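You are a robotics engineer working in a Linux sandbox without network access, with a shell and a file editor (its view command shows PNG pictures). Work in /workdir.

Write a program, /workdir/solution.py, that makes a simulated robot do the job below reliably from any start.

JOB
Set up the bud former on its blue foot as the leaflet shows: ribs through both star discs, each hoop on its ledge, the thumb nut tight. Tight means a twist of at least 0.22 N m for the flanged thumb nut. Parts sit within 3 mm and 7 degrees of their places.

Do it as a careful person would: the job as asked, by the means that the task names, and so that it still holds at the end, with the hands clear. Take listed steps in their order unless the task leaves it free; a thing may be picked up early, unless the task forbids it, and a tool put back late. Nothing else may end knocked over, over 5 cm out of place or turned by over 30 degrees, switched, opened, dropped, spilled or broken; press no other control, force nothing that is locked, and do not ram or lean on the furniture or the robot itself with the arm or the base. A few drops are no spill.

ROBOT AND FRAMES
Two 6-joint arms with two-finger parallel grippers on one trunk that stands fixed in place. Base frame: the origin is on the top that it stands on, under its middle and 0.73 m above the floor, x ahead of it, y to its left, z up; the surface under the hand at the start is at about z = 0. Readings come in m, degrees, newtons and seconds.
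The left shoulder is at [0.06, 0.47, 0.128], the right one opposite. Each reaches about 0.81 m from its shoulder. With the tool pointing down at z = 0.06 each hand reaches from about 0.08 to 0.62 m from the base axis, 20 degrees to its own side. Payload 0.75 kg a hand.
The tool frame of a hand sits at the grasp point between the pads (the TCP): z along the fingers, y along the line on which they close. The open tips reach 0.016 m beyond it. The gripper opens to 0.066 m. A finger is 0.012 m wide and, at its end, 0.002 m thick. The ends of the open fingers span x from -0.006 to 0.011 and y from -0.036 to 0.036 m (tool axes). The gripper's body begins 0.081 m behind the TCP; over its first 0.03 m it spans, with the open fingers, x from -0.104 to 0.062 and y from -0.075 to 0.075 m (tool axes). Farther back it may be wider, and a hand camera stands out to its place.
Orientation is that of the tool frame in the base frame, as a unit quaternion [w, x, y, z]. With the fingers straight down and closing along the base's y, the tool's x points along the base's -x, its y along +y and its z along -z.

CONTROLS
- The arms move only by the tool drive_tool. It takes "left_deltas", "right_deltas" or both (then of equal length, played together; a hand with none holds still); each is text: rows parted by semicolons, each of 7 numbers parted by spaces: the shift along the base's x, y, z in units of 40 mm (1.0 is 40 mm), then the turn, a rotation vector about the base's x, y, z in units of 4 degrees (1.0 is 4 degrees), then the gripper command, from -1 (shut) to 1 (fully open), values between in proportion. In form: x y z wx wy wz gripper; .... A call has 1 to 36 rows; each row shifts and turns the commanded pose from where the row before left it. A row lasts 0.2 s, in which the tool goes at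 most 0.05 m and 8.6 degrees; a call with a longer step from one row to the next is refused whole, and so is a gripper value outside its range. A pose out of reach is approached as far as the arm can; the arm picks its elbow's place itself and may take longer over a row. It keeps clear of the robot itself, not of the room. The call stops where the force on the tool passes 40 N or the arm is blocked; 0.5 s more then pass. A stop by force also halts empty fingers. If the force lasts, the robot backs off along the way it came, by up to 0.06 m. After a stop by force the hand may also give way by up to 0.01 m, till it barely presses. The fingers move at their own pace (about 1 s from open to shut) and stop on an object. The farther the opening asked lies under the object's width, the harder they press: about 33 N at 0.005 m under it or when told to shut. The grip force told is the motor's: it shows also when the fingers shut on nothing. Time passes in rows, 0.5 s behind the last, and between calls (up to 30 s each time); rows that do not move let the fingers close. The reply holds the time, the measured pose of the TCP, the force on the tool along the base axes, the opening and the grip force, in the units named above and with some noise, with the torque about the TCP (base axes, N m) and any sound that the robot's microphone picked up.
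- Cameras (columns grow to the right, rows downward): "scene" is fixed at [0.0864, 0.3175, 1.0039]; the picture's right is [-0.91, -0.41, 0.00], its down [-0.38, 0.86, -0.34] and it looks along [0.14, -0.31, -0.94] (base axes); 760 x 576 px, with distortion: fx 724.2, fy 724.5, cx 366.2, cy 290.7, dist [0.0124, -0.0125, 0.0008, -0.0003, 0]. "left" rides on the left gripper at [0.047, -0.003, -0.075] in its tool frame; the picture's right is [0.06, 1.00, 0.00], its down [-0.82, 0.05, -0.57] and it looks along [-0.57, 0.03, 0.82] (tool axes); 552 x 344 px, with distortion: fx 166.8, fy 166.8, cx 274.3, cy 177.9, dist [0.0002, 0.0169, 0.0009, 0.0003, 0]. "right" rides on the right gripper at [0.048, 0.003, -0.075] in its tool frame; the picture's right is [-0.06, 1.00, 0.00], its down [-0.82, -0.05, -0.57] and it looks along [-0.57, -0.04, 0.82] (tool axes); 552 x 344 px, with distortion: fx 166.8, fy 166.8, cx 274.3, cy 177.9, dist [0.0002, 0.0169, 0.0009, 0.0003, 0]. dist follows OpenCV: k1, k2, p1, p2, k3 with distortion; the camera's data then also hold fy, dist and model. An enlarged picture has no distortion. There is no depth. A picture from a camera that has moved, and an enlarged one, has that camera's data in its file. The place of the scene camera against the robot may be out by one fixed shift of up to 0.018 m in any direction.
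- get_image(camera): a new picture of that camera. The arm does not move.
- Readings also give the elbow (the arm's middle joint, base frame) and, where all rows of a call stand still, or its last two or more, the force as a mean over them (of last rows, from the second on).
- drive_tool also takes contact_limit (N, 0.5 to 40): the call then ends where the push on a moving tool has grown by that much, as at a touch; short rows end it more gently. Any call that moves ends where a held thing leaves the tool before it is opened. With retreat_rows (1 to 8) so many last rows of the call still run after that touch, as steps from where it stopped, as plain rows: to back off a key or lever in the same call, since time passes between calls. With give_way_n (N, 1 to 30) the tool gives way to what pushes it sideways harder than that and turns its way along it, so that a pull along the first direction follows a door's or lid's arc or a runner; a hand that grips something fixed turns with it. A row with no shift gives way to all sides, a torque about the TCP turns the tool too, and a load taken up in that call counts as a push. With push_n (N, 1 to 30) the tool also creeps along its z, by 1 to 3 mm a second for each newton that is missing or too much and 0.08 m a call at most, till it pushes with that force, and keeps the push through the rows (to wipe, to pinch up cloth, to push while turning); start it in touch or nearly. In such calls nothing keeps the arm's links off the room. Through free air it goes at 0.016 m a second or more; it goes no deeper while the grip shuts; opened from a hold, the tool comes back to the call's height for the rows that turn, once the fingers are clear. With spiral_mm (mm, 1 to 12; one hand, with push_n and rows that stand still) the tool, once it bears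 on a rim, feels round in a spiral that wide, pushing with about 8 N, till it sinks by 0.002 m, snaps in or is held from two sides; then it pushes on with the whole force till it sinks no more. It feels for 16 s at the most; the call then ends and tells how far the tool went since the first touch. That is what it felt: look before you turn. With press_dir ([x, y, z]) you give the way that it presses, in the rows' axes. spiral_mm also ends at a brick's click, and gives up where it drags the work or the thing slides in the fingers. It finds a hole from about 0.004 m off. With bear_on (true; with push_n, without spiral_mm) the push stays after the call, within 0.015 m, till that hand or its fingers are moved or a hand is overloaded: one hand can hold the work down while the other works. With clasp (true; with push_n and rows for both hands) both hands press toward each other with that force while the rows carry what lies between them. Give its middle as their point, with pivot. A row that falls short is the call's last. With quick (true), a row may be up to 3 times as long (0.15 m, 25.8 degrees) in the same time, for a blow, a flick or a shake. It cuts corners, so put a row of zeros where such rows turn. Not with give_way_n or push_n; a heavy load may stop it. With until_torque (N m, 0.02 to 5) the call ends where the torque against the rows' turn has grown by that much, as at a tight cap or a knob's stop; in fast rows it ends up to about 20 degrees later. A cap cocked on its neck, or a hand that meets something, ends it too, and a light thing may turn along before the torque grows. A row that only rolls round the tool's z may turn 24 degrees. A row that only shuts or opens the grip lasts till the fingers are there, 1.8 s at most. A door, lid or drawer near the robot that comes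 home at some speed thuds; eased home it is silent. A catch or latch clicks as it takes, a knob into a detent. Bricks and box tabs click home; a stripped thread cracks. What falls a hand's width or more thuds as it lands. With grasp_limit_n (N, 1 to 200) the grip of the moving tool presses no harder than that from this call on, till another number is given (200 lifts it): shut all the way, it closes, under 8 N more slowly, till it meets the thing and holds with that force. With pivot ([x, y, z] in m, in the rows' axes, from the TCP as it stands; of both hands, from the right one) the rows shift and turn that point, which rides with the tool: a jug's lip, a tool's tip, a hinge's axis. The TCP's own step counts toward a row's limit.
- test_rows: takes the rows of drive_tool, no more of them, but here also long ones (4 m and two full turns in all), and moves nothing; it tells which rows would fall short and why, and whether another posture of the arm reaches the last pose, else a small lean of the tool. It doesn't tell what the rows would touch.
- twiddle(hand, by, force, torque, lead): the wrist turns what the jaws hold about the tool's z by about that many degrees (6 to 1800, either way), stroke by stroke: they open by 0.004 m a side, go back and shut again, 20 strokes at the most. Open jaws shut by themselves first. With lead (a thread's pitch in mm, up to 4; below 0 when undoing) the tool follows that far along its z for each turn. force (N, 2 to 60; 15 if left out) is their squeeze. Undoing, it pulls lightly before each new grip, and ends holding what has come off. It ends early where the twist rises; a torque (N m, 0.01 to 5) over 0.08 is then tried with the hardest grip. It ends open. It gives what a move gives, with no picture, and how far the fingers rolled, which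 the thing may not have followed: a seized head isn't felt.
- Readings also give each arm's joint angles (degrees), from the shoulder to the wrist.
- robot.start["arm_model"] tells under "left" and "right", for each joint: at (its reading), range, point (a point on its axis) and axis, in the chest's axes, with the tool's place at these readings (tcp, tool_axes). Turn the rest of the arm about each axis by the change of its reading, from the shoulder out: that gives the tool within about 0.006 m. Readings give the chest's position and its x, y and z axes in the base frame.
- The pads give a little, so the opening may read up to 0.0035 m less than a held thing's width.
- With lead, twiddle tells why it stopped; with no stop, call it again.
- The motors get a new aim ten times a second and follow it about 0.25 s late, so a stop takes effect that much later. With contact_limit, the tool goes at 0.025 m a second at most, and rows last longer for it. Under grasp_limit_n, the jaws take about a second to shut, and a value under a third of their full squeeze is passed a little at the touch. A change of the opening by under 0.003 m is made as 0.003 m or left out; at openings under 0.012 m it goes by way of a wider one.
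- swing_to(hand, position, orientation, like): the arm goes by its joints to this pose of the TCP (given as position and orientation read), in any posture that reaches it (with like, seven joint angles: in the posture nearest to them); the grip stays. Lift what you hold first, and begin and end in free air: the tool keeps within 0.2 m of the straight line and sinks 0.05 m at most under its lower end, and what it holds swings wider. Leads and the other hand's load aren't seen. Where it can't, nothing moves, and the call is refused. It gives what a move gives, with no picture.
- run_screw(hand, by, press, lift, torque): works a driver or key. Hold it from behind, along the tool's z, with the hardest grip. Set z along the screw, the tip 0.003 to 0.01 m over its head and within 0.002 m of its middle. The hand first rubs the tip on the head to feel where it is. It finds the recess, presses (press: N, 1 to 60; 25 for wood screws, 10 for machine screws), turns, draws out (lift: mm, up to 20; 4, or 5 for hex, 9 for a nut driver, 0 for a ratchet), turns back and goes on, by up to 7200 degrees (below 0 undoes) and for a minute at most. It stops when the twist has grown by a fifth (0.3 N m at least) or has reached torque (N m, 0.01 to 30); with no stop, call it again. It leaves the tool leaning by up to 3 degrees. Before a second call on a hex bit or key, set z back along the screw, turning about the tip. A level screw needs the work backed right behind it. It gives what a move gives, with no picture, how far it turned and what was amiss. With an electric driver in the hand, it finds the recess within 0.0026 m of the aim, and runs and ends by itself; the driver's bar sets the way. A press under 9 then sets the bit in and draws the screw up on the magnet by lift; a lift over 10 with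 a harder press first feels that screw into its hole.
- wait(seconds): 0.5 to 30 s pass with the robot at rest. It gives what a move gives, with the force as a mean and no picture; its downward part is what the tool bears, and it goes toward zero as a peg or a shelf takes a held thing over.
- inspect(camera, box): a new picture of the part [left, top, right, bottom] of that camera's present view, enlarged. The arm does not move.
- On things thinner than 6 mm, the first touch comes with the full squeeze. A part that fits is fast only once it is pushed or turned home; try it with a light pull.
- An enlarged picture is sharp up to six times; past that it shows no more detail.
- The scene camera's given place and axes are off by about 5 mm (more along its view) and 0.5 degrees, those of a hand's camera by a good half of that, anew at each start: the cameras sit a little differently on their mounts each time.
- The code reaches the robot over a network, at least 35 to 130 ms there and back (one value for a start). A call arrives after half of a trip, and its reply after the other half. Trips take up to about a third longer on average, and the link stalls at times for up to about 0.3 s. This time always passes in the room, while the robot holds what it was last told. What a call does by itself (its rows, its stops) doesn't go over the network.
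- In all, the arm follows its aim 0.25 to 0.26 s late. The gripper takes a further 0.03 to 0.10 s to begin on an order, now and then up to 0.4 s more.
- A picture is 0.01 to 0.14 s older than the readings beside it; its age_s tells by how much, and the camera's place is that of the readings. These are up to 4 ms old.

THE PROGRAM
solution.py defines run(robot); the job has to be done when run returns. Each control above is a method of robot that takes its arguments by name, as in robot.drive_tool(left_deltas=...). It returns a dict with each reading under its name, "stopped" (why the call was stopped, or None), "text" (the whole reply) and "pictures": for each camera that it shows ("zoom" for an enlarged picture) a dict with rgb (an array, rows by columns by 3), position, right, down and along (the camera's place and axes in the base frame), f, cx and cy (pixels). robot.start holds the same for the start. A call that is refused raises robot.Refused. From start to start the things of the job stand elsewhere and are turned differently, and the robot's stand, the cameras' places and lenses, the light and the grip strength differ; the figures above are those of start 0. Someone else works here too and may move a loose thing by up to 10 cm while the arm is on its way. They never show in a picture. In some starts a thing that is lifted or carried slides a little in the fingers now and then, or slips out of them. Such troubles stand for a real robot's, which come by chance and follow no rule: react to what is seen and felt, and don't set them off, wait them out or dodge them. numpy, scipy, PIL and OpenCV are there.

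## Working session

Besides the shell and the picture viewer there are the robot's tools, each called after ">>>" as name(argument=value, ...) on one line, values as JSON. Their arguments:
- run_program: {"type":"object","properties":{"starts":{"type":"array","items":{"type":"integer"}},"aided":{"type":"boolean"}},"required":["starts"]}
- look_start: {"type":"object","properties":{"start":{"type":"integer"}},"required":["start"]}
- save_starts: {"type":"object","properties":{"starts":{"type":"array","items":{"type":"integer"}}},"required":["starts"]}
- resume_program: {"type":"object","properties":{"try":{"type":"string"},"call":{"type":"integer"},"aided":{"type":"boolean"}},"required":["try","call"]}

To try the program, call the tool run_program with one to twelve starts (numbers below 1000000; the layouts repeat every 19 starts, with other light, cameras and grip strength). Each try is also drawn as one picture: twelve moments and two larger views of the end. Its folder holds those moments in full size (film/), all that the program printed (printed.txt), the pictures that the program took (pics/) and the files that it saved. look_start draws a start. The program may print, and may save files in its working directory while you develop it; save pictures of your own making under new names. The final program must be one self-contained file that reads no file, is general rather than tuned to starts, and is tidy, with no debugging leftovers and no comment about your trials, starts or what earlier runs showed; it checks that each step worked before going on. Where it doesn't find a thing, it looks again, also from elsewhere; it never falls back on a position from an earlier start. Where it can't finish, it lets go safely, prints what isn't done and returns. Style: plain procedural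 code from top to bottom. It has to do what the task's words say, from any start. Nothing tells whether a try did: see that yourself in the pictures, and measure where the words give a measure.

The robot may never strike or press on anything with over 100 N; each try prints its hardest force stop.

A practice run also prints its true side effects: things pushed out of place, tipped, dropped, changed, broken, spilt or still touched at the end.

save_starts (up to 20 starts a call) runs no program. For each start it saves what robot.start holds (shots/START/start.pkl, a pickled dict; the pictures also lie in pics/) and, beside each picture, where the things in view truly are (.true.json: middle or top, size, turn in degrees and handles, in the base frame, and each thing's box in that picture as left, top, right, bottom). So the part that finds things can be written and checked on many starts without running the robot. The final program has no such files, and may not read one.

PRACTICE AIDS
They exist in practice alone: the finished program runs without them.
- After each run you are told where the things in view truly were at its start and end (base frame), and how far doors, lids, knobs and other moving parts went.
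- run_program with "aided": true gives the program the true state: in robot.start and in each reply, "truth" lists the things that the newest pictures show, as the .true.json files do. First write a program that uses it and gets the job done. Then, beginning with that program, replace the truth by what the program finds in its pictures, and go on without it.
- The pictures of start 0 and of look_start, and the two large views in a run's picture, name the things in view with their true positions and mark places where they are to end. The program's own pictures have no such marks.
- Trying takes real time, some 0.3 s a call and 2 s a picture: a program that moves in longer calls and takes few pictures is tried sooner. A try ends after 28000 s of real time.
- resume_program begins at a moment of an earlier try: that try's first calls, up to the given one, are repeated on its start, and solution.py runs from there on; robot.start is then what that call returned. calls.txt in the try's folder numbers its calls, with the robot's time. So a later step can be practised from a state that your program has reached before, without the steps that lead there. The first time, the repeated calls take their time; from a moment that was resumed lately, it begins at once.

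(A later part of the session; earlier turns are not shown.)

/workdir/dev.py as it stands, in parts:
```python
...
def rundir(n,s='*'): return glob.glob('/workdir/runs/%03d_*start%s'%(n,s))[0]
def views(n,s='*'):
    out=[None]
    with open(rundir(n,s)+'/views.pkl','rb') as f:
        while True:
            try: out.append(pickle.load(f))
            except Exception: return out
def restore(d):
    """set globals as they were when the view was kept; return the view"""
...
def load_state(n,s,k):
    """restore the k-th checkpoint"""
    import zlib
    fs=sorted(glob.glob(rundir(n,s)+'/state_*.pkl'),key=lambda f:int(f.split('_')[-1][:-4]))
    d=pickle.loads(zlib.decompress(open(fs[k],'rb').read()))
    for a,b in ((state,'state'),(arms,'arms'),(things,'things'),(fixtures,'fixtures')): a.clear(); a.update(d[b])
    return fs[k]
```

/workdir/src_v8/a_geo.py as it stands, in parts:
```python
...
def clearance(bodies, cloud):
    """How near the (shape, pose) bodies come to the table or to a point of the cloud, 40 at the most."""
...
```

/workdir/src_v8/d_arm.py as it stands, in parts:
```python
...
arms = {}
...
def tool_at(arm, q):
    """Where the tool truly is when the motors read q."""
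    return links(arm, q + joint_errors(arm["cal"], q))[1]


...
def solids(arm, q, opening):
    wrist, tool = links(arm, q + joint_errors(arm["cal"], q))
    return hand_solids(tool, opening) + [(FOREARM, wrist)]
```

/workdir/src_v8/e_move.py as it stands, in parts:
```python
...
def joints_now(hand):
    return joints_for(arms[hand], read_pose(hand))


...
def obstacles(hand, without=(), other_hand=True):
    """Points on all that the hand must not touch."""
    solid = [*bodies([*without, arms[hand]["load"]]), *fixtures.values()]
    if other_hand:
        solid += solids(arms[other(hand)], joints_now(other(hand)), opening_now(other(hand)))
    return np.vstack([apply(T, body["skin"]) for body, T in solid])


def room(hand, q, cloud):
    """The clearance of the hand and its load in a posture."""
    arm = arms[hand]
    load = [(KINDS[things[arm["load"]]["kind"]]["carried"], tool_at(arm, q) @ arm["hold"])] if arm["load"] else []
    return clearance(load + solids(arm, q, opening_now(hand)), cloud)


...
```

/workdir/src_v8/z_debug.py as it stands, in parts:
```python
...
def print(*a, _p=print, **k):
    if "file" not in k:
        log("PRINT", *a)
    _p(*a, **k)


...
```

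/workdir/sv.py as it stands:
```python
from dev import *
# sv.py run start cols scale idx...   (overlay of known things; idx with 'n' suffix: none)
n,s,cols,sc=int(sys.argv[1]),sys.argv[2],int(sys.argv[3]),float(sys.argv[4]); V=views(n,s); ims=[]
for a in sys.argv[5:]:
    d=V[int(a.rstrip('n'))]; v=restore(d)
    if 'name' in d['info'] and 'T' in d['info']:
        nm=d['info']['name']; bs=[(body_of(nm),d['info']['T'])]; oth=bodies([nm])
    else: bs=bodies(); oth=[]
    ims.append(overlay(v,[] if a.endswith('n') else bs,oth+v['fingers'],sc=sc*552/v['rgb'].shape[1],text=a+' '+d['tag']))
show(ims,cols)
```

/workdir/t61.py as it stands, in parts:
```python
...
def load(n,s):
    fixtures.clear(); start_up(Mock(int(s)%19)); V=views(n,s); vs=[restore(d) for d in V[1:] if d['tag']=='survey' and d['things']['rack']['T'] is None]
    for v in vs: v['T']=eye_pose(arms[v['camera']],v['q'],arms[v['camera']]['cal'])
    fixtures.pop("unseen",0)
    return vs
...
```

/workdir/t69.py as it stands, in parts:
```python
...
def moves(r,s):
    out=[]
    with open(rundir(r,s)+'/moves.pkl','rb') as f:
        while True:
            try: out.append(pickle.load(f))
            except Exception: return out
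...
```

View /workdir/v/a.png

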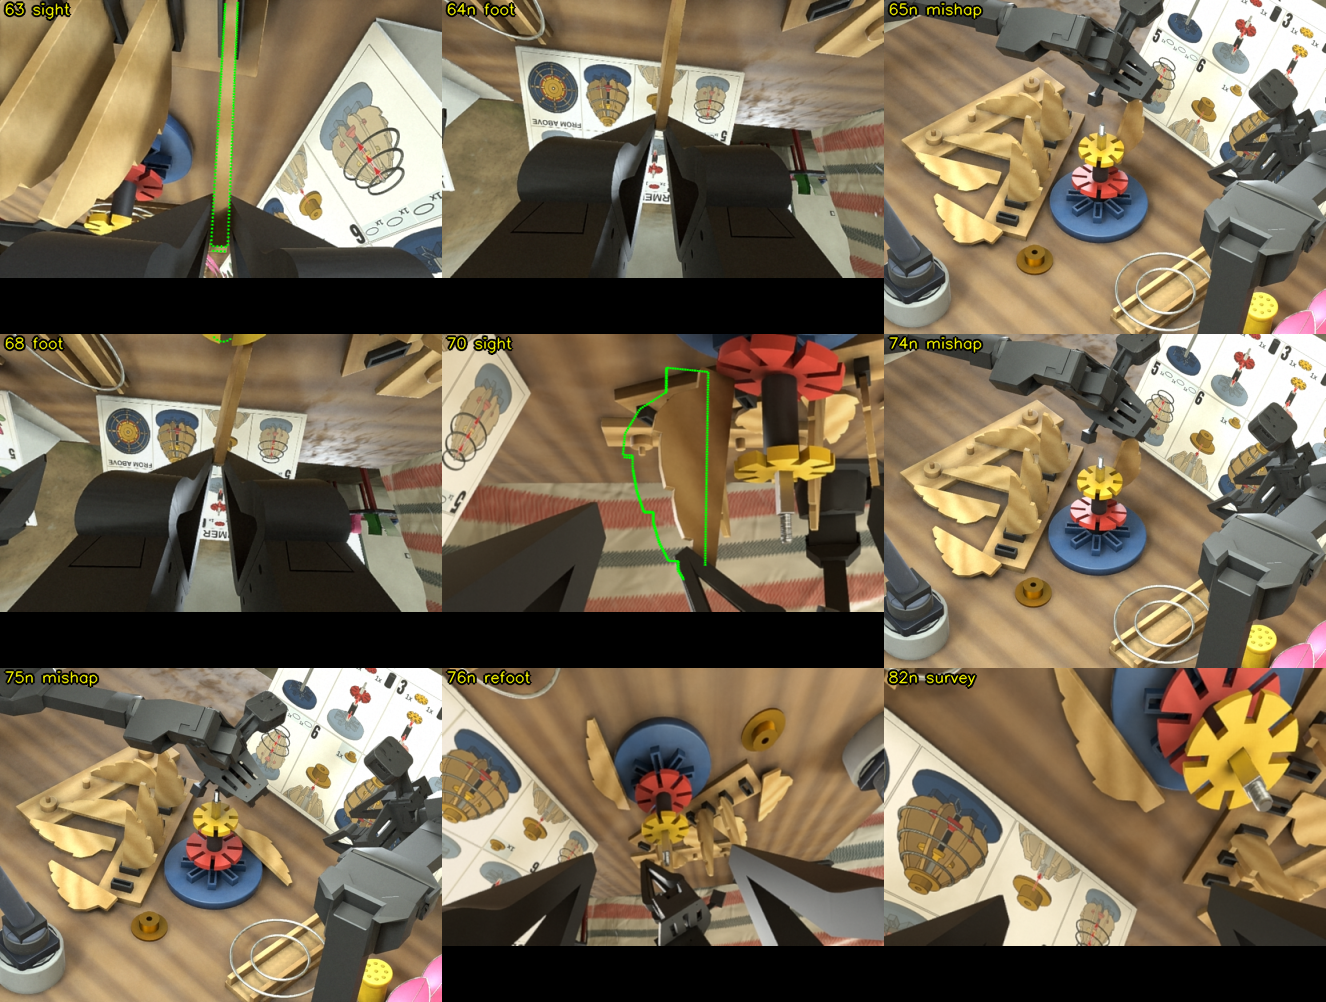

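```bash
cd /workdir && cat > t77.py <<'E'
from dev import *
r,s,pic,t0,t1=[int(a) for a in sys.argv[1:6]]
load_state(r,s,0); V=views(r,s); restore(V[pic])
M=[]
with open(rundir(r,s)+'/moves.pkl','rb') as f:
    while True:
        try: M.append(pickle.load(f))
        except Exception: break
for m in M:
    if t0<=m['clock']<=t1:
        h=m['hand']; print(h,m['clock'],len(m['path']),m['load'],m['after']-m['path'][-1],m['force'])
        cloud=obstacles(h)
        for q in m['path'][::max(1,len(m['path'])//25)]:
            T=tool_at(arms[h],q); print('  ',q.round(0),T[:3,3].round(0),'%.1f'%room(h,q,cloud),[round(float(clearance([b],cloud))) for b in solids(arms[h],q,6)])
E
python3 t77.py 33 166 63 470 489
```

```text
left 471.9 9 rib 8 [-0.16  0.36  0.25  0.45 -0.04 -1.  ] [1.5, -1.4, -4.0]
   [-27.  23.  88. -46.  54.  81.] [421. 150. 144.] -2.0 [32, 16, 40, 40]
   [-27.  23.  88. -46.  54.  80.] [421. 150. 148.] -2.0 [32, 17, 40, 40]
   [-27.  23.  87. -45.  55.  79.] [421. 150. 152.] -1.9 [32, 18, 40, 40]
   [-27.  23.  87. -45.  55.  79.] [421. 150. 156.] -1.1 [32, 20, 40, 40]
   [-27.  22.  86. -45.  56.  78.] [421. 150. 160.] 2.9 [32, 21, 40, 40]
   [-27.  22.  86. -44.  56.  78.] [421. 150. 164.] 6.8 [32, 22, 40, 40]
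   [-27.  22.  85. -44.  57.  77.] [421. 150. 168.] 10.8 [32, 23, 40, 40]
   [-27.  22.  85. -44.  57.  77.] [421. 150. 172.] 14.8 [32, 24, 40, 40]
   [-27.  22.  84. -43.  58.  76.] [421. 150. 176.] 18.8 [32, 26, 40, 40]
left 482.0 38 rib 8 [ 0.84 -1.17 -1.18  1.78 -0.03 -0.03] [10.6, -12.5, 14.0]
   [-27.  22.  85. -43.  58.  75.] [420. 151. 171.] 13.1 [31, 23, 40, 40]
   [-27.  22.  83. -43.  59.  74.] [421. 149. 178.] 20.3 [32, 26, 40, 40]
   [-27.  22.  82. -43.  60.  73.] [423. 147. 185.] 27.4 [33, 29, 40, 40]
   [-27.  22.  80. -42.  61.  73.] [424. 146. 192.] 28.4 [35, 31, 40, 40]
   [-27.  22.  79. -42.  62.  72.] [425. 144. 199.] 29.2 [36, 35, 40, 40]
   [-27.  22.  78. -42.  64.  71.] [427. 143. 206.] 30.0 [37, 38, 40, 40]
   [-27.  23.  75. -41.  66.  69.] [429. 141. 221.] 31.3 [40, 40, 40, 40]
   [-27.  23.  72. -41.  68.  68.] [430. 139. 234.] 32.4 [40, 40, 40, 40]
   [-27.  23.  69. -40.  70.  66.] [431. 138. 248.] 33.1 [40, 40, 40, 40]
   [-27.  23.  65. -40.  73.  64.] [432. 138. 269.] 33.8 [40, 40, 40, 40]
   [-27.  23.  60. -39.  77.  61.] [431. 138. 289.] 33.7 [40, 40, 40, 40]
   [-27.  24.  55. -38.  81.  58.] [430. 140. 316.] 32.7 [40, 40, 40, 40]
   [-27.  24.  49. -37.  86.  55.] [426. 144. 341.] 40.0 [40, 40, 40, 40]
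   [-27.  25.  43. -36.  90.  52.] [421. 149. 365.] 40.0 [40, 40, 40, 40]
   [-29.  26.  41. -33.  91.  46.] [423. 145. 361.] 40.0 [40, 40, 40, 40]
   [-31.  27.  40. -29.  91.  39.] [427. 138. 349.] 40.0 [40, 40, 40, 40]
   [-33.  29.  39. -24.  90.  32.] [431. 130. 337.] 40.0 [40, 40, 40, 40]
   [-35.  30.  38. -20.  90.  25.] [434. 123. 325.] 40.0 [40, 40, 40, 40]
   [-37.  32.  37. -16.  90.  18.] [437. 115. 315.] 40.0 [40, 40, 40, 40]
   [-39.  34.  36. -12.  89.  11.] [439. 107. 305.] 33.1 [40, 40, 40, 40]
   [-41.  35.  35.  -8.  89.   4.] [442.  99. 296.] 26.7 [40, 40, 40, 40]
   [-43.  37.  34.  -4.  89.  -3.] [443.  91. 287.] 24.7 [40, 40, 40, 40]
   [-45.  38.  33.   1.  88. -10.] [445.  83. 280.] 25.2 [40, 40, 40, 40]
   [-47.  40.  32.   5.  88. -17.] [445.  74. 273.] 26.0 [40, 40, 40, 40]
   [-49.  41.  31.   9.  88. -24.] [446.  65. 267.] 32.2 [40, 40, 40, 40]
   [-51.  43.  30.  13.  87. -31.] [445.  56. 262.] 40.0 [40, 40, 40, 40]
   [-53.  44.  29.  17.  87. -38.] [444.  47. 258.] 40.0 [40, 40, 40, 40]
   [-55.  46.  28.  21.  87. -45.] [442.  37. 255.] 40.0 [40, 40, 40, 40]
   [-57.  47.  27.  26.  86. -52.] [440.  26. 252.] 40.0 [40, 40, 40, 40]
   [-59.  49.  28.  28.  85. -57.] [432.  14. 241.] 40.0 [40, 40, 40, 40]
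   [-61.  49.  30.  29.  84. -59.] [423.   3. 225.] 40.0 [40, 40, 40, 40]
   [-62.  50.  32.  29.  82. -62.] [413.  -6. 209.] 40.0 [40, 40, 40, 40]
   [-63.  50.  33.  30.  82. -64.] [407. -12. 199.] 33.6 [40, 40, 40, 40]
   [-64.  51.  35.  30.  81. -65.] [400. -18. 188.] 27.0 [40, 40, 35, 40]
   [-64.  51.  35.  30.  80. -66.] [396. -21. 183.] 23.7 [36, 36, 32, 40]
   [-65.  51.  36.  30.  80. -67.] [392. -24. 178.] 19.0 [30, 30, 30, 40]
   [-65.  51.  37.  31.  79. -68.] [388. -26. 173.] 13.5 [24, 24, 28, 40]
   [-66.  51.  37.  31.  79. -69.] [385. -29. 167.] 8.0 [18, 18, 27, 40]
right 488.6 27 None [ 0.09  0.12 -0.23  0.04 -0.07  0.11] [-1.1, 1.2, -2.4]
   [  0. -12.  99.  -0.  76.  -1.] [ 351. -470.  249.] 40.0 [40, 40, 40, 40]
   [  0. -11.  99.   1.  76.  -2.] [ 353. -466.  247.] 40.0 [40, 40, 40, 40]
   [  1. -11.  99.   2.  76.  -4.] [ 354. -461.  245.] 40.0 [40, 40, 40, 40]
   [  1. -10.  99.   3.  76.  -6.] [ 355. -457.  244.] 40.0 [40, 40, 40, 40]
   [  1. -10.  99.   4.  76.  -7.] [ 357. -453.  242.] 40.0 [40, 40, 40, 40]
   [ 1. -9. 99.  5. 76. -9.] [ 358. -448.  240.] 40.0 [40, 40, 40, 40]
   [  2.  -8.  98.   6.  76. -12.] [ 360. -439.  237.] 40.0 [40, 40, 40, 40]
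   [  2.  -8.  98.   8.  76. -16.] [ 362. -431.  234.] 40.0 [40, 40, 40, 40]
   [  3.  -7.  98.  10.  76. -19.] [ 364. -422.  231.] 40.0 [40, 40, 40, 40]
   [  4.  -5.  98.  13.  76. -24.] [ 367. -409.  226.] 40.0 [40, 40, 40, 40]
   [  4.  -4.  98.  15.  76. -29.] [ 369. -396.  222.] 40.0 [40, 40, 40, 40]
   [  5.  -2.  97.  19.  75. -36.] [ 372. -378.  217.] 40.0 [40, 40, 40, 40]
   [  6.   0.  97.  23.  75. -42.] [ 375. -361.  213.] 40.0 [40, 40, 40, 40]
   [  7.   2.  97.  26.  75. -49.] [ 377. -344.  209.] 40.0 [40, 40, 40, 40]
   [  8.   4.  96.  30.  75. -56.] [ 378. -327.  205.] 40.0 [40, 40, 40, 40]
   [  9.   6.  96.  34.  75. -62.] [ 380. -311.  202.] 40.0 [40, 40, 40, 40]
   [ 10.   8.  96.  37.  74. -69.] [ 381. -294.  200.] 40.0 [40, 40, 40, 40]
   [ 11.  10.  95.  41.  74. -76.] [ 383. -279.  197.] 40.0 [40, 40, 40, 40]
   [ 12.  12.  95.  45.  74. -82.] [ 384. -263.  195.] 40.0 [40, 40, 40, 40]
   [ 13.  13.  95.  48.  74. -89.] [ 385. -248.  193.] 40.0 [40, 40, 40, 40]
   [ 14.  15.  94.  51.  74. -94.] [ 386. -237.  192.] 40.0 [40, 40, 40, 40]
   [ 14.  16.  94.  53.  74. -97.] [ 387. -230.  191.] 40.0 [40, 40, 40, 40]
   [  15.   17.   94.   55.   74. -101.] [ 387. -222.  190.] 40.0 [40, 40, 40, 40]
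   [  15.   17.   94.   56.   74. -102.] [ 388. -219.  190.] 40.0 [40, 40, 40, 40]
   [  15.   18.   94.   56.   73. -104.] [ 388. -215.  189.] 40.0 [40, 40, 40, 40]
   [  15.   18.   94.   57.   73. -106.] [ 388. -212.  189.] 40.0 [40, 40, 40, 40]
   [  16.   19.   94.   58.   73. -107.] [ 389. -208.  188.] 40.0 [40, 40, 40, 40]
```

```bash
cd /workdir && grep -n "PLAN\|PLACE\|PRINT\|TROUBLE\|FORCED\|DRAG\|HANDOVER\|BIG\|mishap\| rack " runs/033_start169/log.txt | cut -c1-150 | head -70
```

```text
60: 153.5  165 rack [0.2  0.22 0.8  0.78 0.8  0.71 0.77 0.71 0.78 0.74 0.22 0.44]
133: 153.5  244 PLAN short sleeve 2.76 ('left', 24, 60, array([-5.68,  0.  , 31.17]))
143: 200.9  276 PLACE short sleeve left drop 8 0.31
169: 250.3  340 PLAN wide disc 3.46 ('left', np.float64(54.39370088025665), 30, array([ -0.  , -43.39,  10.16]))
181: 279.0  365 PLACE wide disc left drop 0 -89.79
203: 316.6  411 PLAN long sleeve 0.74 ('right', 24, 20, array([-0.39,  0.  , 49.37]))
214: 354.3  449 PLACE long sleeve right drop 0 90.32
236: 385.3  493 PLAN narrow disc 0.58 ('left', np.float64(58.04930054324241), 20, array([  7.34, -17.73,  12.63]))
248: 413.0  520 PLACE narrow disc left drop 0 179.39
249: 417.8  526 FORCED narrow disc [456.94 158.4  200.45]
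250: 421.6  529 PRINT Mishap: forced drop
251: 421.6  531 pic 54 mishap 
284: 454.2  567 PLAN narrow disc 5.91 ('left', np.float64(58.04930054324241), 20, array([  7.32, -17.68,  19.13]))
296: 476.4  590 PLACE narrow disc left drop 0 179.34
315: 500.9  627 PLAN rib 8 5.52 ('left', 6, 50, array([ 23.48,   0.  , 133.06]))
328: 521.1  651 PLACE rib 8 left drop 0 -0.47
376: 589.1  797 PLAN rib 7 2.58 ('right', 6, 50, array([59.52, -0.  , 75.06]))
382: 613.5  817 PRINT Mishap: the rib 7 is not where it was
383: 613.5  819 pic 98 mishap 
405: 701.5  920 rack [0.25 0.26 0.29 0.3  0.36 0.31 0.34 0.35 0.38 0.28 0.26 0.28]
422: 779.6 1007 rack [0.18 0.23 0.25 0.27 0.34 0.37 0.35 0.34 0.4  0.33 0.24 0.2 ]
427: 779.6 1010 PRINT Mishap: the rib is nowhere to be seen
428: 779.6 1017 pic 127 mishap 
450: 869.5 1113 rack [0.32 0.22 0.22 0.27 0.24 0.27 0.24 0.18 0.28 0.23 0.13 0.21]
467: 946.1 1198 rack [0.17 0.25 0.31 0.36 0.32 0.38 0.4  0.37 0.31 0.33 0.22 0.23]
472: 946.1 1220 PLAN rib 1 20.12 ('left', 51.5, 90, array([45.75, 14.7 , 46.5 ]))
478: 987.0 1262 PRINT Mishap: the rib 1 is not where it was
479: 987.0 1264 pic 159 mishap 
508:1084.2 1375 rack [0.25 0.39 0.3  0.29 0.43 0.43 0.44 0.64 0.42 0.38 0.26 0.24]
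509:1084.2 1375 PLAN rib 6 2.4 ('left', 6, 20, array([60.09,  0.  , 74.66]))
524:1114.2 1406 PLACE rib 6 left drop 0 44.89
574:1173.5 1544 PLAN rib 7 15.17 ('left', 6, 20, array([ 32.61,   0.  , 121.37]))
580:1213.4 1583 PRINT Mishap: the rib 7 is not where it was
581:1213.4 1584 pic 208 mishap 
603:1293.9 1672 rack [0.24 0.29 0.31 0.29 0.39 0.41 0.41 0.73 0.28 0.34 0.26 0.26]
604:1293.9 1691 PLAN rib 7 15.26 ('left', 6, 30, array([ 31.17,   0.  , 121.18]))
610:1335.7 1724 PRINT Mishap: the rib 7 is not where it was
611:1335.7 1725 pic 228 mishap 
621:1360.0 1769 PLAN rib 7 inf None
622:1360.0 1791 PLAN rib 5 15.92 ('left', 6, 10, array([ 29.07,   0.  , 134.31]))
635:1403.8 1833 HANDOVER rib 5 left [210.19 -22.69 196.11]
649:1446.3 1886 PLACE rib 5 right drop 0 -44.82
693:1498.9 2016 PLAN rib 7 inf None
694:1498.9 2018 PLAN rib 4 2.76 ('left', 6, 10, array([52.85,  0.  , 91.44]))
703:1532.7 2048 PRINT Mishap: the rib 4 is not where it was
704:1532.7 2050 pic 265 mishap 
714:1556.3 2085 PLAN rib 7 inf None
715:1556.3 2088 PLAN rib 3 3.57 ('right', 6, 20, array([49.39, -0.  , 92.37]))
729:1601.7 2137 PLACE rib 3 right drop 0 -89.34
769:1647.1 2243 PLAN rib 7 inf None
770:1647.1 2252 PLAN rib 4 22.34 ('right', 51.5, 90, array([45.75, 14.7 , 51.5 ]))
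783:1699.0 2315 HANDOVER rib 4 right [340.2  -95.04 249.12]
795:1741.9 2364 PLACE rib 4 left drop 0 90.64
840:1794.3 2473 PLAN rib 7 inf None
841:1794.3 2476 PLAN rib 2 4.94 ('right', 6, 20, array([ 33.09,   0.  , 132.66]))
847:1825.7 2502 PRINT Mishap: the rib 2 is not where it was
848:1825.7 2503 pic 323 mishap 
858:1852.3 2545 PLAN rib 7 inf None
859:1852.3 2551 PLAN rib 2 21.49 ('right', 51.5, 75, array([45.75, 14.85, 50.39]))
872:1895.0 2602 HANDOVER rib 2 right [368.08  12.47 202.41]
884:1934.3 2654 PLACE rib 2 left drop 0 134.46
931:1998.1 2815 PLAN rib 7 inf None
932:1998.1 2817 PLAN rib 1 1.05 ('right', 6, 20, array([49.39, -0.  , 92.37]))
938:2029.1 2846 PRINT Mishap: the rib 1 is not where it was
939:2029.1 2848 pic 358 mishap 
949:    action(*details, mishaps)
961:2034.7 2853 PRINT     find_foot(hand)
```

```bash
cd /workdir && python3 sv.py 33 169 3 0.8 54n 95 96 97 98n 208n 265n 323n 358n; sed -n 376,382p runs/033_start169/log.txt | cut -c1-150
```

```text
 589.1  797 PLAN rib 7 2.58 ('right', 6, 50, array([59.52, -0.  , 75.06]))
 607.3  811 pic 95 sight 0.43 rib 7
 607.3  811 pic 96 sight 0.52 rib 7
 607.3  811 racked 0.43 0.52 [-0.09 -0.26  2.08  5.57 -5.29 -0.06]
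 607.3  812 pic 97 sight 0.33 rib 7
 607.3  812 see rib 7 0.33 [-16.19  -0.43   0.29  -0.02  -0.82   0.06]
 613.5  817 PRINT Mishap: the rib 7 is not where it was
```

View /workdir/v/a.png

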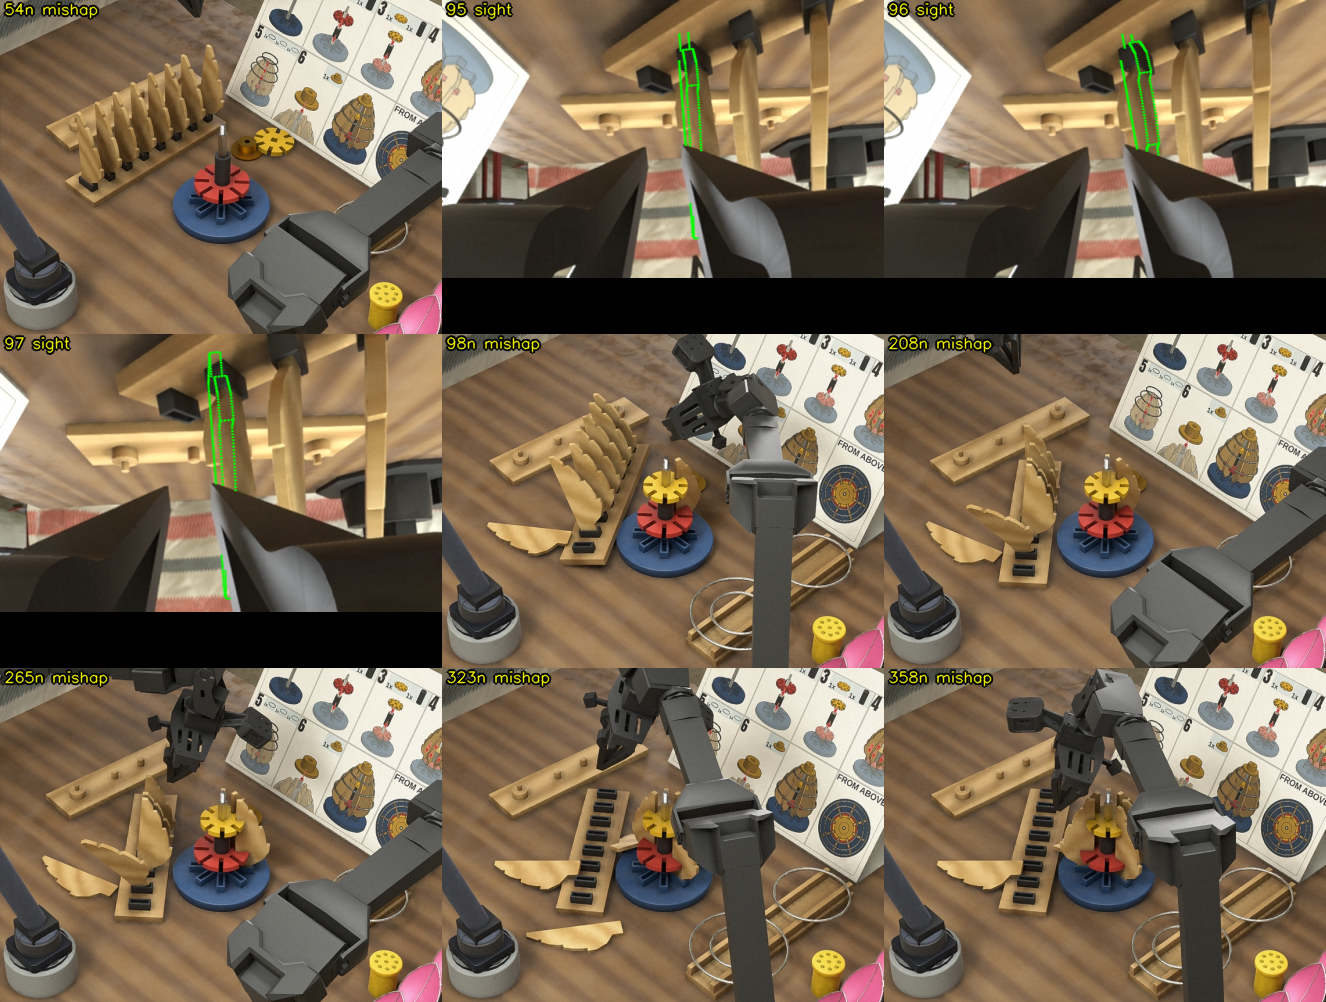

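```bash
cd /workdir && cat > t78.py <<'E'
from dev import *
for r,s,ids in ((33,166,(63,64,66,68,75)),(33,169,(72,73,74,76,80,90,94)),):
    V=views(r,s)
    for i in ids:
        restore(V[i]); R=V[i]['readings']; print(s,i,R['clock'],R['left_joint angles'],R['left_elbow'],joints_now('left').round(0),R['left_contact_force'])
E
python3 t78.py;  python3 t77.py 33 169 72 520 535 | cut -c1-100 | head -52 | tail -42; python3 -c "
import pickle;s=pickle.load(open('/workdir/shots/0/start.pkl','rb'));print(s['arm_model']['left'])"
```

```text
166 63 471.9 [26.9, 10.7, 0.0, 95.9, 43.0, 58.0, -75.2] [0.1619, 0.4181, 0.412] [-27.  22.  85. -43.  58.  75.] [1.5, -1.4, -4.0]
166 64 488.6 [65.1, 39.0, 0.0, 47.0, -32.3, 79.1, 68.8] [0.159, 0.257, 0.3239] [-65.  50.  36.  32.  79. -69.] [8.3, -6.8, 11.1]
166 66 496.7 [65.9, 41.6, 0.0, 39.5, -29.8, 85.6, 64.6] [0.16, 0.2479, 0.3132] [-66.  53.  29.  30.  85. -65.] [2.5, -6.9, 2.2]
166 68 512.4 [66.1, 38.3, 0.0, 47.6, -30.4, 78.5, 67.8] [0.154, 0.257, 0.3261] [-66.  49.  37.  30.  78. -68.] [0.5, 1.2, 17.1]
166 75 526.3 [66.1, 46.9, 0.0, 37.8, -25.8, 92.0, 59.6] [0.165, 0.233, 0.29] [-66.  58.  27.  26.  92. -60.] [-2.5, 5.6, -2.9]
169 72 510.0 [21.0, 11.7, 0.0, 99.1, 47.4, 60.5, -93.3] [0.1711, 0.4268, 0.41] [-21.  23.  88. -47.  60.  93.] [4.3, -1.9, -1.2]
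169 73 510.0 [21.0, 11.7, 0.0, 99.1, 47.4, 60.5, -93.3] [0.1711, 0.4268, 0.41] [-21.  23.  88. -47.  60.  93.] [4.3, -1.9, -1.2]
169 74 510.0 [21.0, 11.7, 0.0, 99.1, 47.4, 60.5, -93.3] [0.1711, 0.4268, 0.41] [-21.  23.  88. -47.  60.  93.] [4.3, -1.9, -1.2]
169 76 521.1 [27.1, 19.3, 0.0, 86.1, 39.9, 63.5, -77.9] [0.199, 0.399, 0.3909] [-27.  31.  75. -40.  63.  78.] [5.9, -3.2, -3.3]
169 80 538.1 [73.5, 38.5, 0.0, 55.9, -54.9, 70.4, 81.5] [0.1259, 0.2461, 0.3259] [-73.  50.  45.  55.  70. -81.] [0.0, 4.7, -1.4]
169 90 580.8 [77.7, 35.2, 0.0, 63.7, -54.8, 70.3, 85.8] [0.107, 0.253, 0.339] [-78.  46.  53.  55.  70. -86.] [1.0, -8.4, 1.7]
169 94 589.1 [81.2, 31.8, 0.0, 64.0, -54.0, 74.5, 86.5] [0.092, 0.264, 0.3519] [-81.  43.  53.  54.  74. -87.] [1.1, -14.2, 1.7]
   [-27.  30.  75. -40.  64.  78.] [453. 148. 180.] 15.0 [15, 15, 40, 40]
left 531.5 40 rib 8 [ 0.16  0.16 -0.39 -0.19  0.12  0.3 ] [-1.2, 8.5, -3.3]
   [-27.  31.  75. -40.  63.  78.] [454. 148. 172.] 8.9 [10, 9, 40, 40]
   [-27.  31.  73. -40.  64.  77.] [456. 146. 179.] 16.1 [16, 16, 40, 40]
   [-27.  31.  72. -40.  66.  76.] [458. 144. 187.] 23.2 [23, 23, 40, 40]
   [-27.  31.  70. -39.  67.  75.] [460. 143. 194.] 30.2 [30, 30, 40, 40]
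   [-27.  31.  69. -39.  68.  74.] [461. 142. 201.] 37.1 [37, 37, 40, 40]
   [-27.  31.  67. -39.  69.  73.] [463. 141. 209.] 40.0 [40, 40, 40, 40]
   [-27.  32.  64. -39.  71.  71.] [465. 139. 223.] 40.0 [40, 40, 40, 40]
   [-27.  32.  61. -38.  73.  69.] [467. 137. 237.] 40.0 [40, 40, 40, 40]
   [-27.  32.  58. -38.  75.  67.] [468. 136. 251.] 40.0 [40, 40, 40, 40]
   [-27.  33.  53. -37.  78.  64.] [469. 135. 272.] 40.0 [40, 40, 40, 40]
   [-27.  33.  49. -37.  81.  61.] [468. 136. 292.] 40.0 [40, 40, 40, 40]
   [-27.  34.  42. -36.  85.  57.] [466. 138. 318.] 40.0 [40, 40, 40, 40]
   [-27.  34.  36. -36.  89.  53.] [462. 141. 343.] 40.0 [40, 40, 40, 40]
   [-27.  35.  30. -35.  93.  49.] [456. 146. 367.] 40.0 [40, 40, 40, 40]
   [-29.  36.  28. -31.  94.  43.] [453. 139. 361.] 40.0 [40, 40, 40, 40]
   [-32.  36.  28. -25.  93.  36.] [451. 129. 347.] 40.0 [40, 40, 40, 40]
   [-35.  37.  28. -20.  93.  29.] [449. 119. 334.] 40.0 [40, 40, 40, 40]
   [-38.  38.  28. -15.  92.  22.] [446. 110. 323.] 40.0 [40, 40, 40, 40]
   [-41.  38.  28.  -9.  92.  15.] [443. 101. 313.] 40.0 [40, 40, 40, 40]
   [-44.  39.  27.  -4.  91.   8.] [441.  92. 304.] 40.0 [40, 40, 40, 40]
   [-46.  40.  27.   1.  91.   1.] [437.  83. 297.] 40.0 [40, 40, 40, 40]
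   [-49.  40.  27.   7.  90.  -6.] [434.  75. 291.] 40.0 [40, 40, 40, 40]
   [-52.  41.  27.  12.  90. -13.] [430.  66. 287.] 40.0 [40, 40, 40, 40]
   [-55.  42.  27.  17.  89. -20.] [425.  57. 284.] 40.0 [40, 40, 40, 40]
   [-58.  42.  27.  23.  89. -27.] [420.  48. 283.] 40.0 [40, 40, 40, 40]
   [-61.  43.  26.  28.  88. -34.] [414.  39. 283.] 40.0 [40, 40, 40, 40]
   [-64.  44.  26.  33.  88. -40.] [408.  29. 285.] 40.0 [40, 40, 40, 40]
   [-66.  44.  26.  39.  87. -47.] [400.  19. 289.] 40.0 [40, 40, 40, 40]
   [-69.  45.  26.  44.  87. -54.] [391.   8. 294.] 40.0 [40, 40, 40, 40]
   [-72.  46.  26.  49.  87. -61.] [381.  -2. 300.] 40.0 [40, 40, 40, 40]
   [-74.  46.  28.  52.  85. -67.] [378. -12. 291.] 40.0 [40, 40, 40, 40]
   [-74.  47.  32.  53.  81. -70.] [381. -19. 265.] 40.0 [40, 40, 40, 40]
   [-74.  48.  35.  53.  79. -73.] [383. -24. 245.] 40.0 [40, 40, 40, 40]
   [-74.  48.  38.  54.  77. -75.] [384. -28. 225.] 40.0 [40, 40, 40, 40]
   [-74.  48.  40.  54.  75. -77.] [384. -30. 212.] 40.0 [40, 40, 40, 40]
   [-74.  49.  42.  55.  73. -78.] [385. -31. 198.] 35.0 [35, 35, 36, 40]
   [-74.  49.  43.  55.  72. -79.] [385. -32. 191.] 28.1 [28, 28, 32, 40]
   [-74.  49.  44.  55.  72. -80.] [385. -32. 184.] 21.2 [21, 21, 27, 40]
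   [-74.  49.  45.  55.  71. -81.] [384. -33. 177.] 14.7 [15, 15, 23, 40]
   [-74.  50.  46.  55.  70. -82.] [384. -33. 170.] 11.7 [10, 9, 18, 40]
{'at': [38.31, -1.54, 0.0, 85.05, -0.01, 96.99, 38.26], 'range': [[-175.0, 175.0], [-104.0, 70.0], [0.0, 0.0], [2.0, 178.0], [-175.0, 175.0], [-105.0, 126.0], [-175.0, 175.0]], 'point': [[0.06, 0.47, -0.048], [0.06, 0.47, 0.0], [0.06, 0.47, 0.0], [0.1004, 0.4381, 0.3015], [0.2563, 0.3149, 0.3241], [0.3342, 0.2533, 0.3355], [0.3335, 0.2539, 0.2307]], 'axis': [[0.0, 0.0, -1.0], [0.62, 0.7846, 0.0], [0.0, 0.0, 0.0], [0.62, 0.7846, 0.0], [-0.7796, 0.616, -0.1131], [0.6199, 0.7847, 0.0002], [0.0067, -0.0055, 1.0]], 'slides': [False, False, False, False, False, False, False], 'tcp': [0.333, 0.2544, 0.1357], 'tool_axes': [[-1.0, 0.0, 0.0059], [0.0001, 1.0, 0.0055], [-0.0059, 0.0055, -1.0]]}
```

```bash
cd /workdir && sed -n 328,376p runs/033_start169/log.txt | grep -v "land\|hold" | cut -c1-130; python3 sv.py 33 169 3 0.8 76n 77n 78n 79n 80n 84n 88n 91n 93n
```

```text
 521.1  651 PLACE rib 8 left drop 0 -0.47
 531.5  672 observer -157.55
 538.1  682 foot 0.67 [ 0.04  1.1  -0.13  0.01  0.04  0.01]
 538.1  682 pic 77 foot 0.67 foot
 538.1  684 foot 0.69 [-1.15 -1.57 -0.65  0.21 -0.1  -0.03]
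 538.1  684 pic 78 foot 0.69 foot
 538.1  684 pic 79 sight 0.87 rib 8
 538.1  686 pic 80 sight 0.0 wide disc
 560.1  718 foot 0.74 [-1.65 -1.52 -0.52  0.15  0.01  0.24]
 560.1  718 pic 81 foot 0.74 foot
 560.1  718 pic 82 sight 0.81 rib 8
 560.1  718 entered wide disc 0.0 -1 6.03
 560.1  718 pic 83 sight 0.0 narrow disc
 574.2  755 foot 0.59 [-0.87 -1.24 -0.46  0.35 -0.35  0.55]
 574.2  755 pic 84 foot 0.59 foot
 574.2  755 pic 85 sight 0.46 rib 8
 574.2  755 pic 86 sight 0.7 rib 8
 574.2  755 entered narrow disc 0.0 -1.0 3.15
 577.1  763 foot 0.83 [-1.44 -1.31 -0.63  0.29 -0.15  0.75]
 577.1  763 pic 87 foot 0.83 foot
 577.1  763 pic 88 sight 0.82 rib 8
 577.1  763 pic 89 sight 0.82 rib 8
 580.8  776 foot 0.8 [-1.71 -1.54 -0.66  0.13 -0.02 -0.05]
 580.8  776 pic 90 foot 0.8 foot
 580.8  776 pic 91 sight 0.86 rib 8
 580.8  776 hop 0 0.0 0.0 [-0.1   1.97  6.65]
 589.1  792 foot 0.88 [-1.99  0.22 -0.17  0.19 -0.02  0.59]
 589.1  792 pic 92 foot 0.88 foot
 589.1  793 foot 0.81 [ 0.5  -1.22 -0.4   0.05 -0.01 -0.33]
 589.1  793 pic 93 foot 0.81 foot
 589.1  793 pic 94 sight 0.82 rib 8
 589.1  793 SET rib 8 0.81 [ 0.06  1.24  0.55  0.84  0.09 -0.58]
 589.1  793 CHECKPOINT ['rib'] 270
 589.1  797 PLAN rib 7 2.58 ('right', 6, 50, array([59.52, -0.  , 75.06]))
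```

View /workdir/v/a.png

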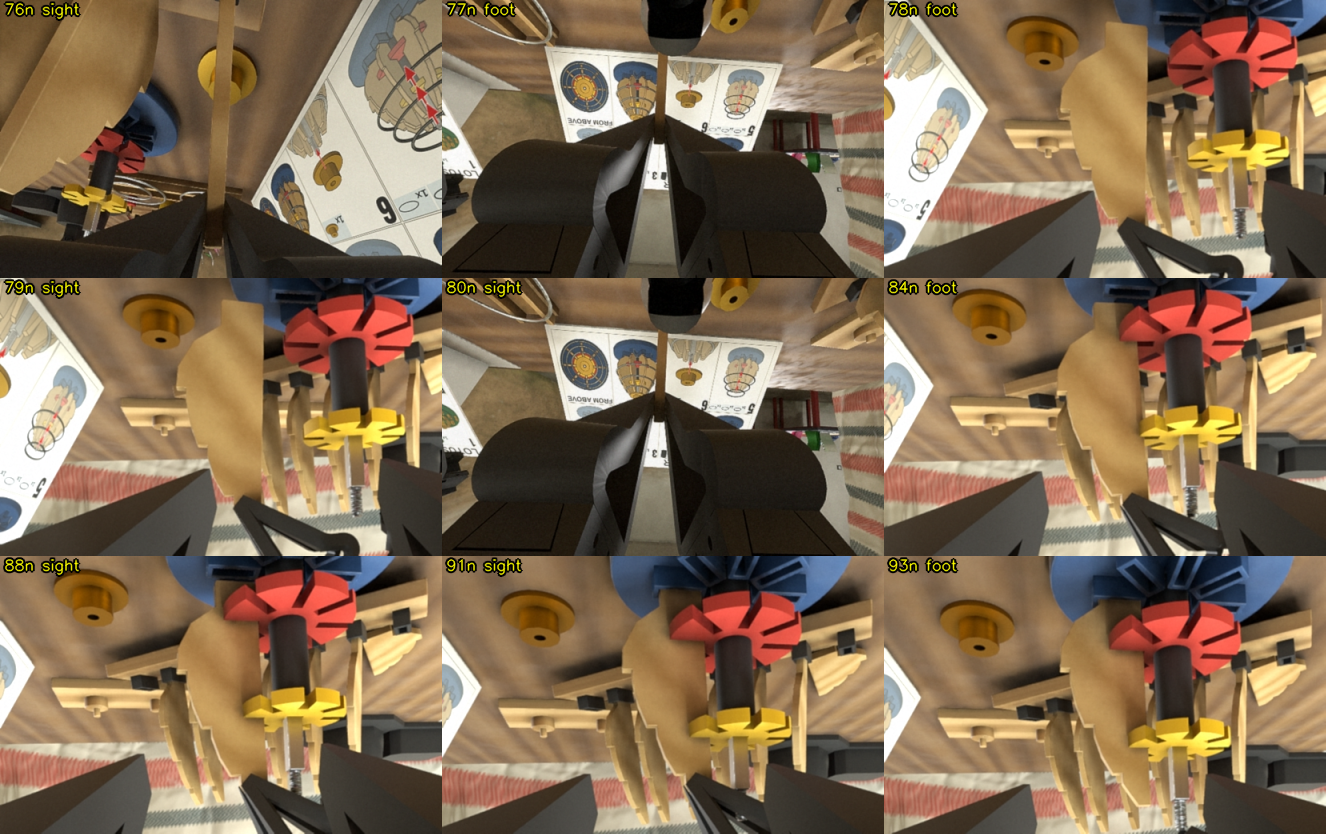

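```bash
cd /workdir && cat > t79.py <<'E'
from dev import *
r,s,pic,t0,t1=[int(a) for a in sys.argv[1:6]]
load_state(r,s,0); V=views(r,s); restore(V[pic])
M=[]
with open(rundir(r,s)+'/moves.pkl','rb') as f:
    while True:
        try: M.append(pickle.load(f))
        except Exception: break
last=0
for m in M:
    if t0<=m['clock']<=t1:
        h=m['hand']; print(h,m['clock'],'dt %.1f rows %d'%(m['clock']-last,len(m['path'])),m['path'][-1].round(0),(m['after']-m['path'][-1]).round(1),m['force'])
    last=m['clock']
E
python3 t79.py 33 169 76 515 615; python3 t79.py 33 166 63 465 530; ls runs/033_start169/; grep -n "" runs/033_start169/calls.txt | sed -n 228,262p | cut -c1-200
```

```text
left 517.0 dt 2.6 rows 7 [-27.  31.  79. -42.  60.  83.] [-0.1  0.1 -0.2  0.1  0.2 -0.1] [2.9, -2.6, -0.8]
left 521.1 dt 4.1 rows 10 [-27.  30.  75. -40.  64.  78.] [-0.   0.9 -0.1  0.2 -0.1 -0.1] [5.9, -3.2, -3.3]
left 531.5 dt 10.4 rows 40 [-74.  50.  46.  55.  70. -82.] [ 0.2  0.2 -0.4 -0.2  0.1  0.3] [-1.2, 8.5, -3.3]
right 538.1 dt 6.6 rows 27 [  15.   18.   94.   59.   74. -105.] [ 0.1  0.1 -0.1 -0.1 -0.3  0.3] [1.7, 1.9, -0.5]
left 540.7 dt 2.6 rows 5 [-73.  43.  58.  55.  58. -78.] [-0.1  0.1  0.4  0.2 -0.4 -0.5] [2.2, -8.3, -0.6]
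left 542.7 dt 2.0 rows 4 [-72.  44.  56.  54.  58. -77.] [-0.2 -0.  -0.   0.2  0.2 -0.4] [2.8, -8.0, 0.9]
left 544.5 dt 1.8 rows 4 [-73.  43.  58.  55.  58. -78.] [-0.1  0.2  0.1  0.2 -0.2 -0.3] [3.1, -12.0, 1.3]
left 546.3 dt 1.8 rows 4 [-72.  44.  56.  54.  58. -77.] [ 0.  -0.3  0.1 -0.1 -0.   0.2] [-3.0, 8.9, -3.5]
left 548.1 dt 1.8 rows 4 [-73.  43.  58.  55.  58. -78.] [ 0.2  0.1  0.  -0.1 -0.   0.2] [1.7, -7.5, 0.4]
left 549.7 dt 1.6 rows 3 [-72.  44.  56.  54.  58. -77.] [-0.1 -0.2  0.1  0.1  0.4  0.1] [-2.0, 7.5, -4.5]
left 551.5 dt 1.8 rows 4 [-73.  43.  58.  55.  58. -78.] [-0.1  0.2 -0.1  0.2 -0.2 -0.3] [2.3, -11.6, 1.0]
left 553.3 dt 1.8 rows 4 [-72.  44.  56.  54.  58. -77.] [-0.   0.2 -0.4 -0.3 -0.   0.3] [2.8, -12.0, 2.0]
left 555.3 dt 2.0 rows 5 [-73.  43.  58.  55.  58. -78.] [ 0.1 -0.1  0.1 -0.1 -0.1 -0. ] [0.2, -0.7, -2.2]
left 560.1 dt 4.8 rows 19 [-76.  48.  49.  55.  71. -83.] [-0.1 -0.2 -0.1  0.1  0.3 -0.1] [-1.2, 7.4, -2.6]
left 562.1 dt 2.0 rows 3 [-75.  45.  54.  55.  65. -80.] [-0.   0.3 -0.  -0.1 -0.2 -0.5] [3.4, -16.2, 1.5]
left 564.1 dt 2.0 rows 4 [-74.  45.  52.  54.  65. -79.] [-0.1 -0.2 -0.1 -0.2 -0.1  0.5] [0.7, -1.4, -1.3]
left 565.9 dt 1.8 rows 4 [-75.  45.  54.  55.  65. -80.] [ 0.2 -0.3  0.1  0.1 -0.1 -0. ] [3.3, -9.9, 1.7]
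left 567.7 dt 1.8 rows 4 [-74.  45.  52.  54.  65. -79.] [ 0.  -0.3  0.1 -0.2  0.1  0.2] [-2.8, 10.6, -3.4]
left 569.5 dt 1.8 rows 4 [-75.  45.  54.  55.  65. -80.] [ 0.1  0.2 -0.2  0.1 -0.   0.1] [4.3, -13.1, 1.8]
left 574.2 dt 4.7 rows 19 [-77.  47.  49.  55.  72. -83.] [-0.1 -0.1 -0.3  0.2  0.3  0.1] [-2.7, 11.4, -4.2]
left 577.1 dt 2.9 rows 6 [-78.  46.  50.  54.  72. -83.] [-0.2  0.2 -0.4 -0.1  0.5  0.1] [-1.1, 7.5, -3.8]
left 580.8 dt 3.7 rows 10 [-78.  47.  53.  55.  70. -86.] [-0.1 -0.3 -0.1  0.2  0.3 -0.1] [1.0, -8.4, 1.7]
left 583.2 dt 2.4 rows 5 [-77.  46.  54.  55.  69. -88.] [-0.1 -0.3 -0.2  0.1  0.1  0. ] [4.0, -14.8, 3.3]
left 584.6 dt 1.4 rows 2 [-78.  46.  54.  55.  69. -88.] [ 0.  -0.  -0.1 -0.2  0.   0.3] [1.0, 7.1, -5.5]
left 589.1 dt 4.5 rows 13 [-81.  43.  53.  54.  74. -87.] [-0.1  0.2 -0.2 -0.1  0.2  0.3] [1.1, -14.2, 1.7]
left 600.1 dt 11.0 rows 31 [ -3. -11.  99.   7.  76.  -1.] [ 0.4 -0.  -0.4 -0.3  0.3  0.9] [4.7, -0.1, 3.3]
right 607.3 dt 7.2 rows 25 [ 48.  52.  51.  47.  45. -66.] [-0.   0.2 -0.1 -0.1 -0.   0.3] [-3.9, -3.5, -2.2]
right 609.1 dt 1.8 rows 2 [ 48.  52.  51.  47.  45. -65.] [-0.   0.  -0.1  0.3  0.  -0.4] [-1.6, -0.8, -1.4]
right 613.5 dt 4.4 rows 13 [ 46.  45.  58.  48.  48. -68.] [-0.1  0.2 -0.2 -0.2  0.3  0.2] [-4.5, -5.1, -2.6]
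left 466.0 dt 1.8 rows 4 [-26.  22.  88. -46.  55.  80.] [ 0.1  0.2 -0.3  0.3  0.4 -0.4] [3.7, -1.0, 1.2]
left 468.0 dt 2.0 rows 5 [-27.  23.  88. -46.  54.  80.] [-0.   0.2 -0.  -0.1 -0.1  0.2] [8.6, -4.1, 1.9]
left 471.9 dt 3.9 rows 9 [-27.  22.  84. -43.  58.  76.] [-0.2  0.4  0.2  0.5 -0.  -1. ] [1.5, -1.4, -4.0]
left 482.0 dt 10.1 rows 38 [-66.  51.  37.  31.  79. -69.] [ 0.8 -1.2 -1.2  1.8 -0.  -0. ] [10.6, -12.5, 14.0]
right 488.6 dt 6.6 rows 27 [  16.   19.   94.   58.   73. -107.] [ 0.1  0.1 -0.2  0.  -0.1  0.1] [-1.1, 1.2, -2.4]
left 491.8 dt 3.2 rows 9 [-65.  52.  27.  32.  85. -64.] [-0.7  1.   1.5 -1.8  0.4 -0.3] [5.8, -11.0, 2.7]
right 496.7 dt 4.9 rows 19 [ 38.  -6.  97.  25.  63. -49.] [ 0.  -0.2 -0.  -0.2  0.1 -0.1] [2.1, 2.5, -0.2]
right 503.6 dt 6.9 rows 23 [ -0. -12.  99.   0.  77.  -1.] [ 0.  -0.3  0.2 -0.2 -0.2  0.3] [1.3, 0.7, 0.0]
left 505.8 dt 2.2 rows 6 [-66.  51.  37.  31.  79. -68.] [-0.3 -2.1 -0.4 -0.3 -0.1  0.3] [3.2, 0.3, 18.9]
right 512.4 dt 6.6 rows 27 [  15.   19.   94.   58.   73. -107.] [-0.2  0.  -0.   0.  -0.  -0.2] [2.9, 0.0, 0.3]
left 516.4 dt 4.0 rows 7 [-65.  51.  34.  30.  79. -66.] [-0.5  3.6  0.4 -1.2  0.6  0.4] [10.2, -22.1, 9.4]
left 519.2 dt 2.8 rows 8 [-65.  55.  28.  28.  84. -63.] [-0.6  3.3 -1.2 -1.   1.1  0.4] [9.1, -21.6, 13.2]
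left 521.8 dt 2.6 rows 7 [-66.  56.  27.  27.  87. -61.] [-0.2  2.1 -0.1 -0.4  0.2 -0.1] [9.7, -18.1, 14.5]
left 524.2 dt 2.4 rows 7 [-66.  56.  27.  27.  89. -60.] [ 0.   2.1 -0.4 -0.3  0.9  0. ] [-3.0, 15.5, 3.8]
left 527.9 dt 3.7 rows 2 [-66.  58.  27.  26.  92. -60.] [-0.   0.  -0.1  0.   0.1  0. ] [-1.7, 4.6, -2.4]
calls.txt
film
film.png
log.txt
moves.pkl
pics
printed.txt
solution.py
state_104.pkl
state_134.pkl
state_164.pkl
state_221.pkl
state_270.pkl
state_497.pkl
state_612.pkl
state_672.pkl
state_72.pkl
state_732.pkl
state_812.pkl
views.pkl
228:228 517.0 s drive_tool
229:229 518.0 s drive_tool
230:230 521.1 s drive_tool
231:231 521.2 s inspect
232:232 529.6 s drive_tool
233:233 531.5 s drive_tool
234:234 538.1 s drive_tool
235:235 538.1 s inspect
236:236 538.3 s inspect
237:237 538.4 s inspect
238:238 538.7 s inspect
239:239 540.7 s drive_tool
240:240 542.7 s drive_tool
241:241 544.5 s drive_tool
242:242 546.3 s drive_tool
243:243 548.1 s drive_tool
244:244 549.7 s drive_tool
245:245 551.5 s drive_tool
246:246 553.3 s drive_tool
247:247 555.3 s drive_tool
248:248 560.1 s drive_tool
249:249 560.1 s inspect
250:250 560.2 s inspect
251:251 562.1 s drive_tool
252:252 564.1 s drive_tool
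253:253 565.9 s drive_tool
254:254 567.7 s drive_tool
255:255 569.5 s drive_tool
256:256 574.2 s drive_tool
257:257 574.3 s inspect
258:258 574.4 s inspect
259:259 577.1 s drive_tool
260:260 577.1 s inspect
261:261 577.2 s inspect
262:262 580.8 s drive_tool
```

```bash
cd /workdir && python3 sv.py 33 169 2 1.2 79n 81n 82n 84n
```

```text
(no output)
```

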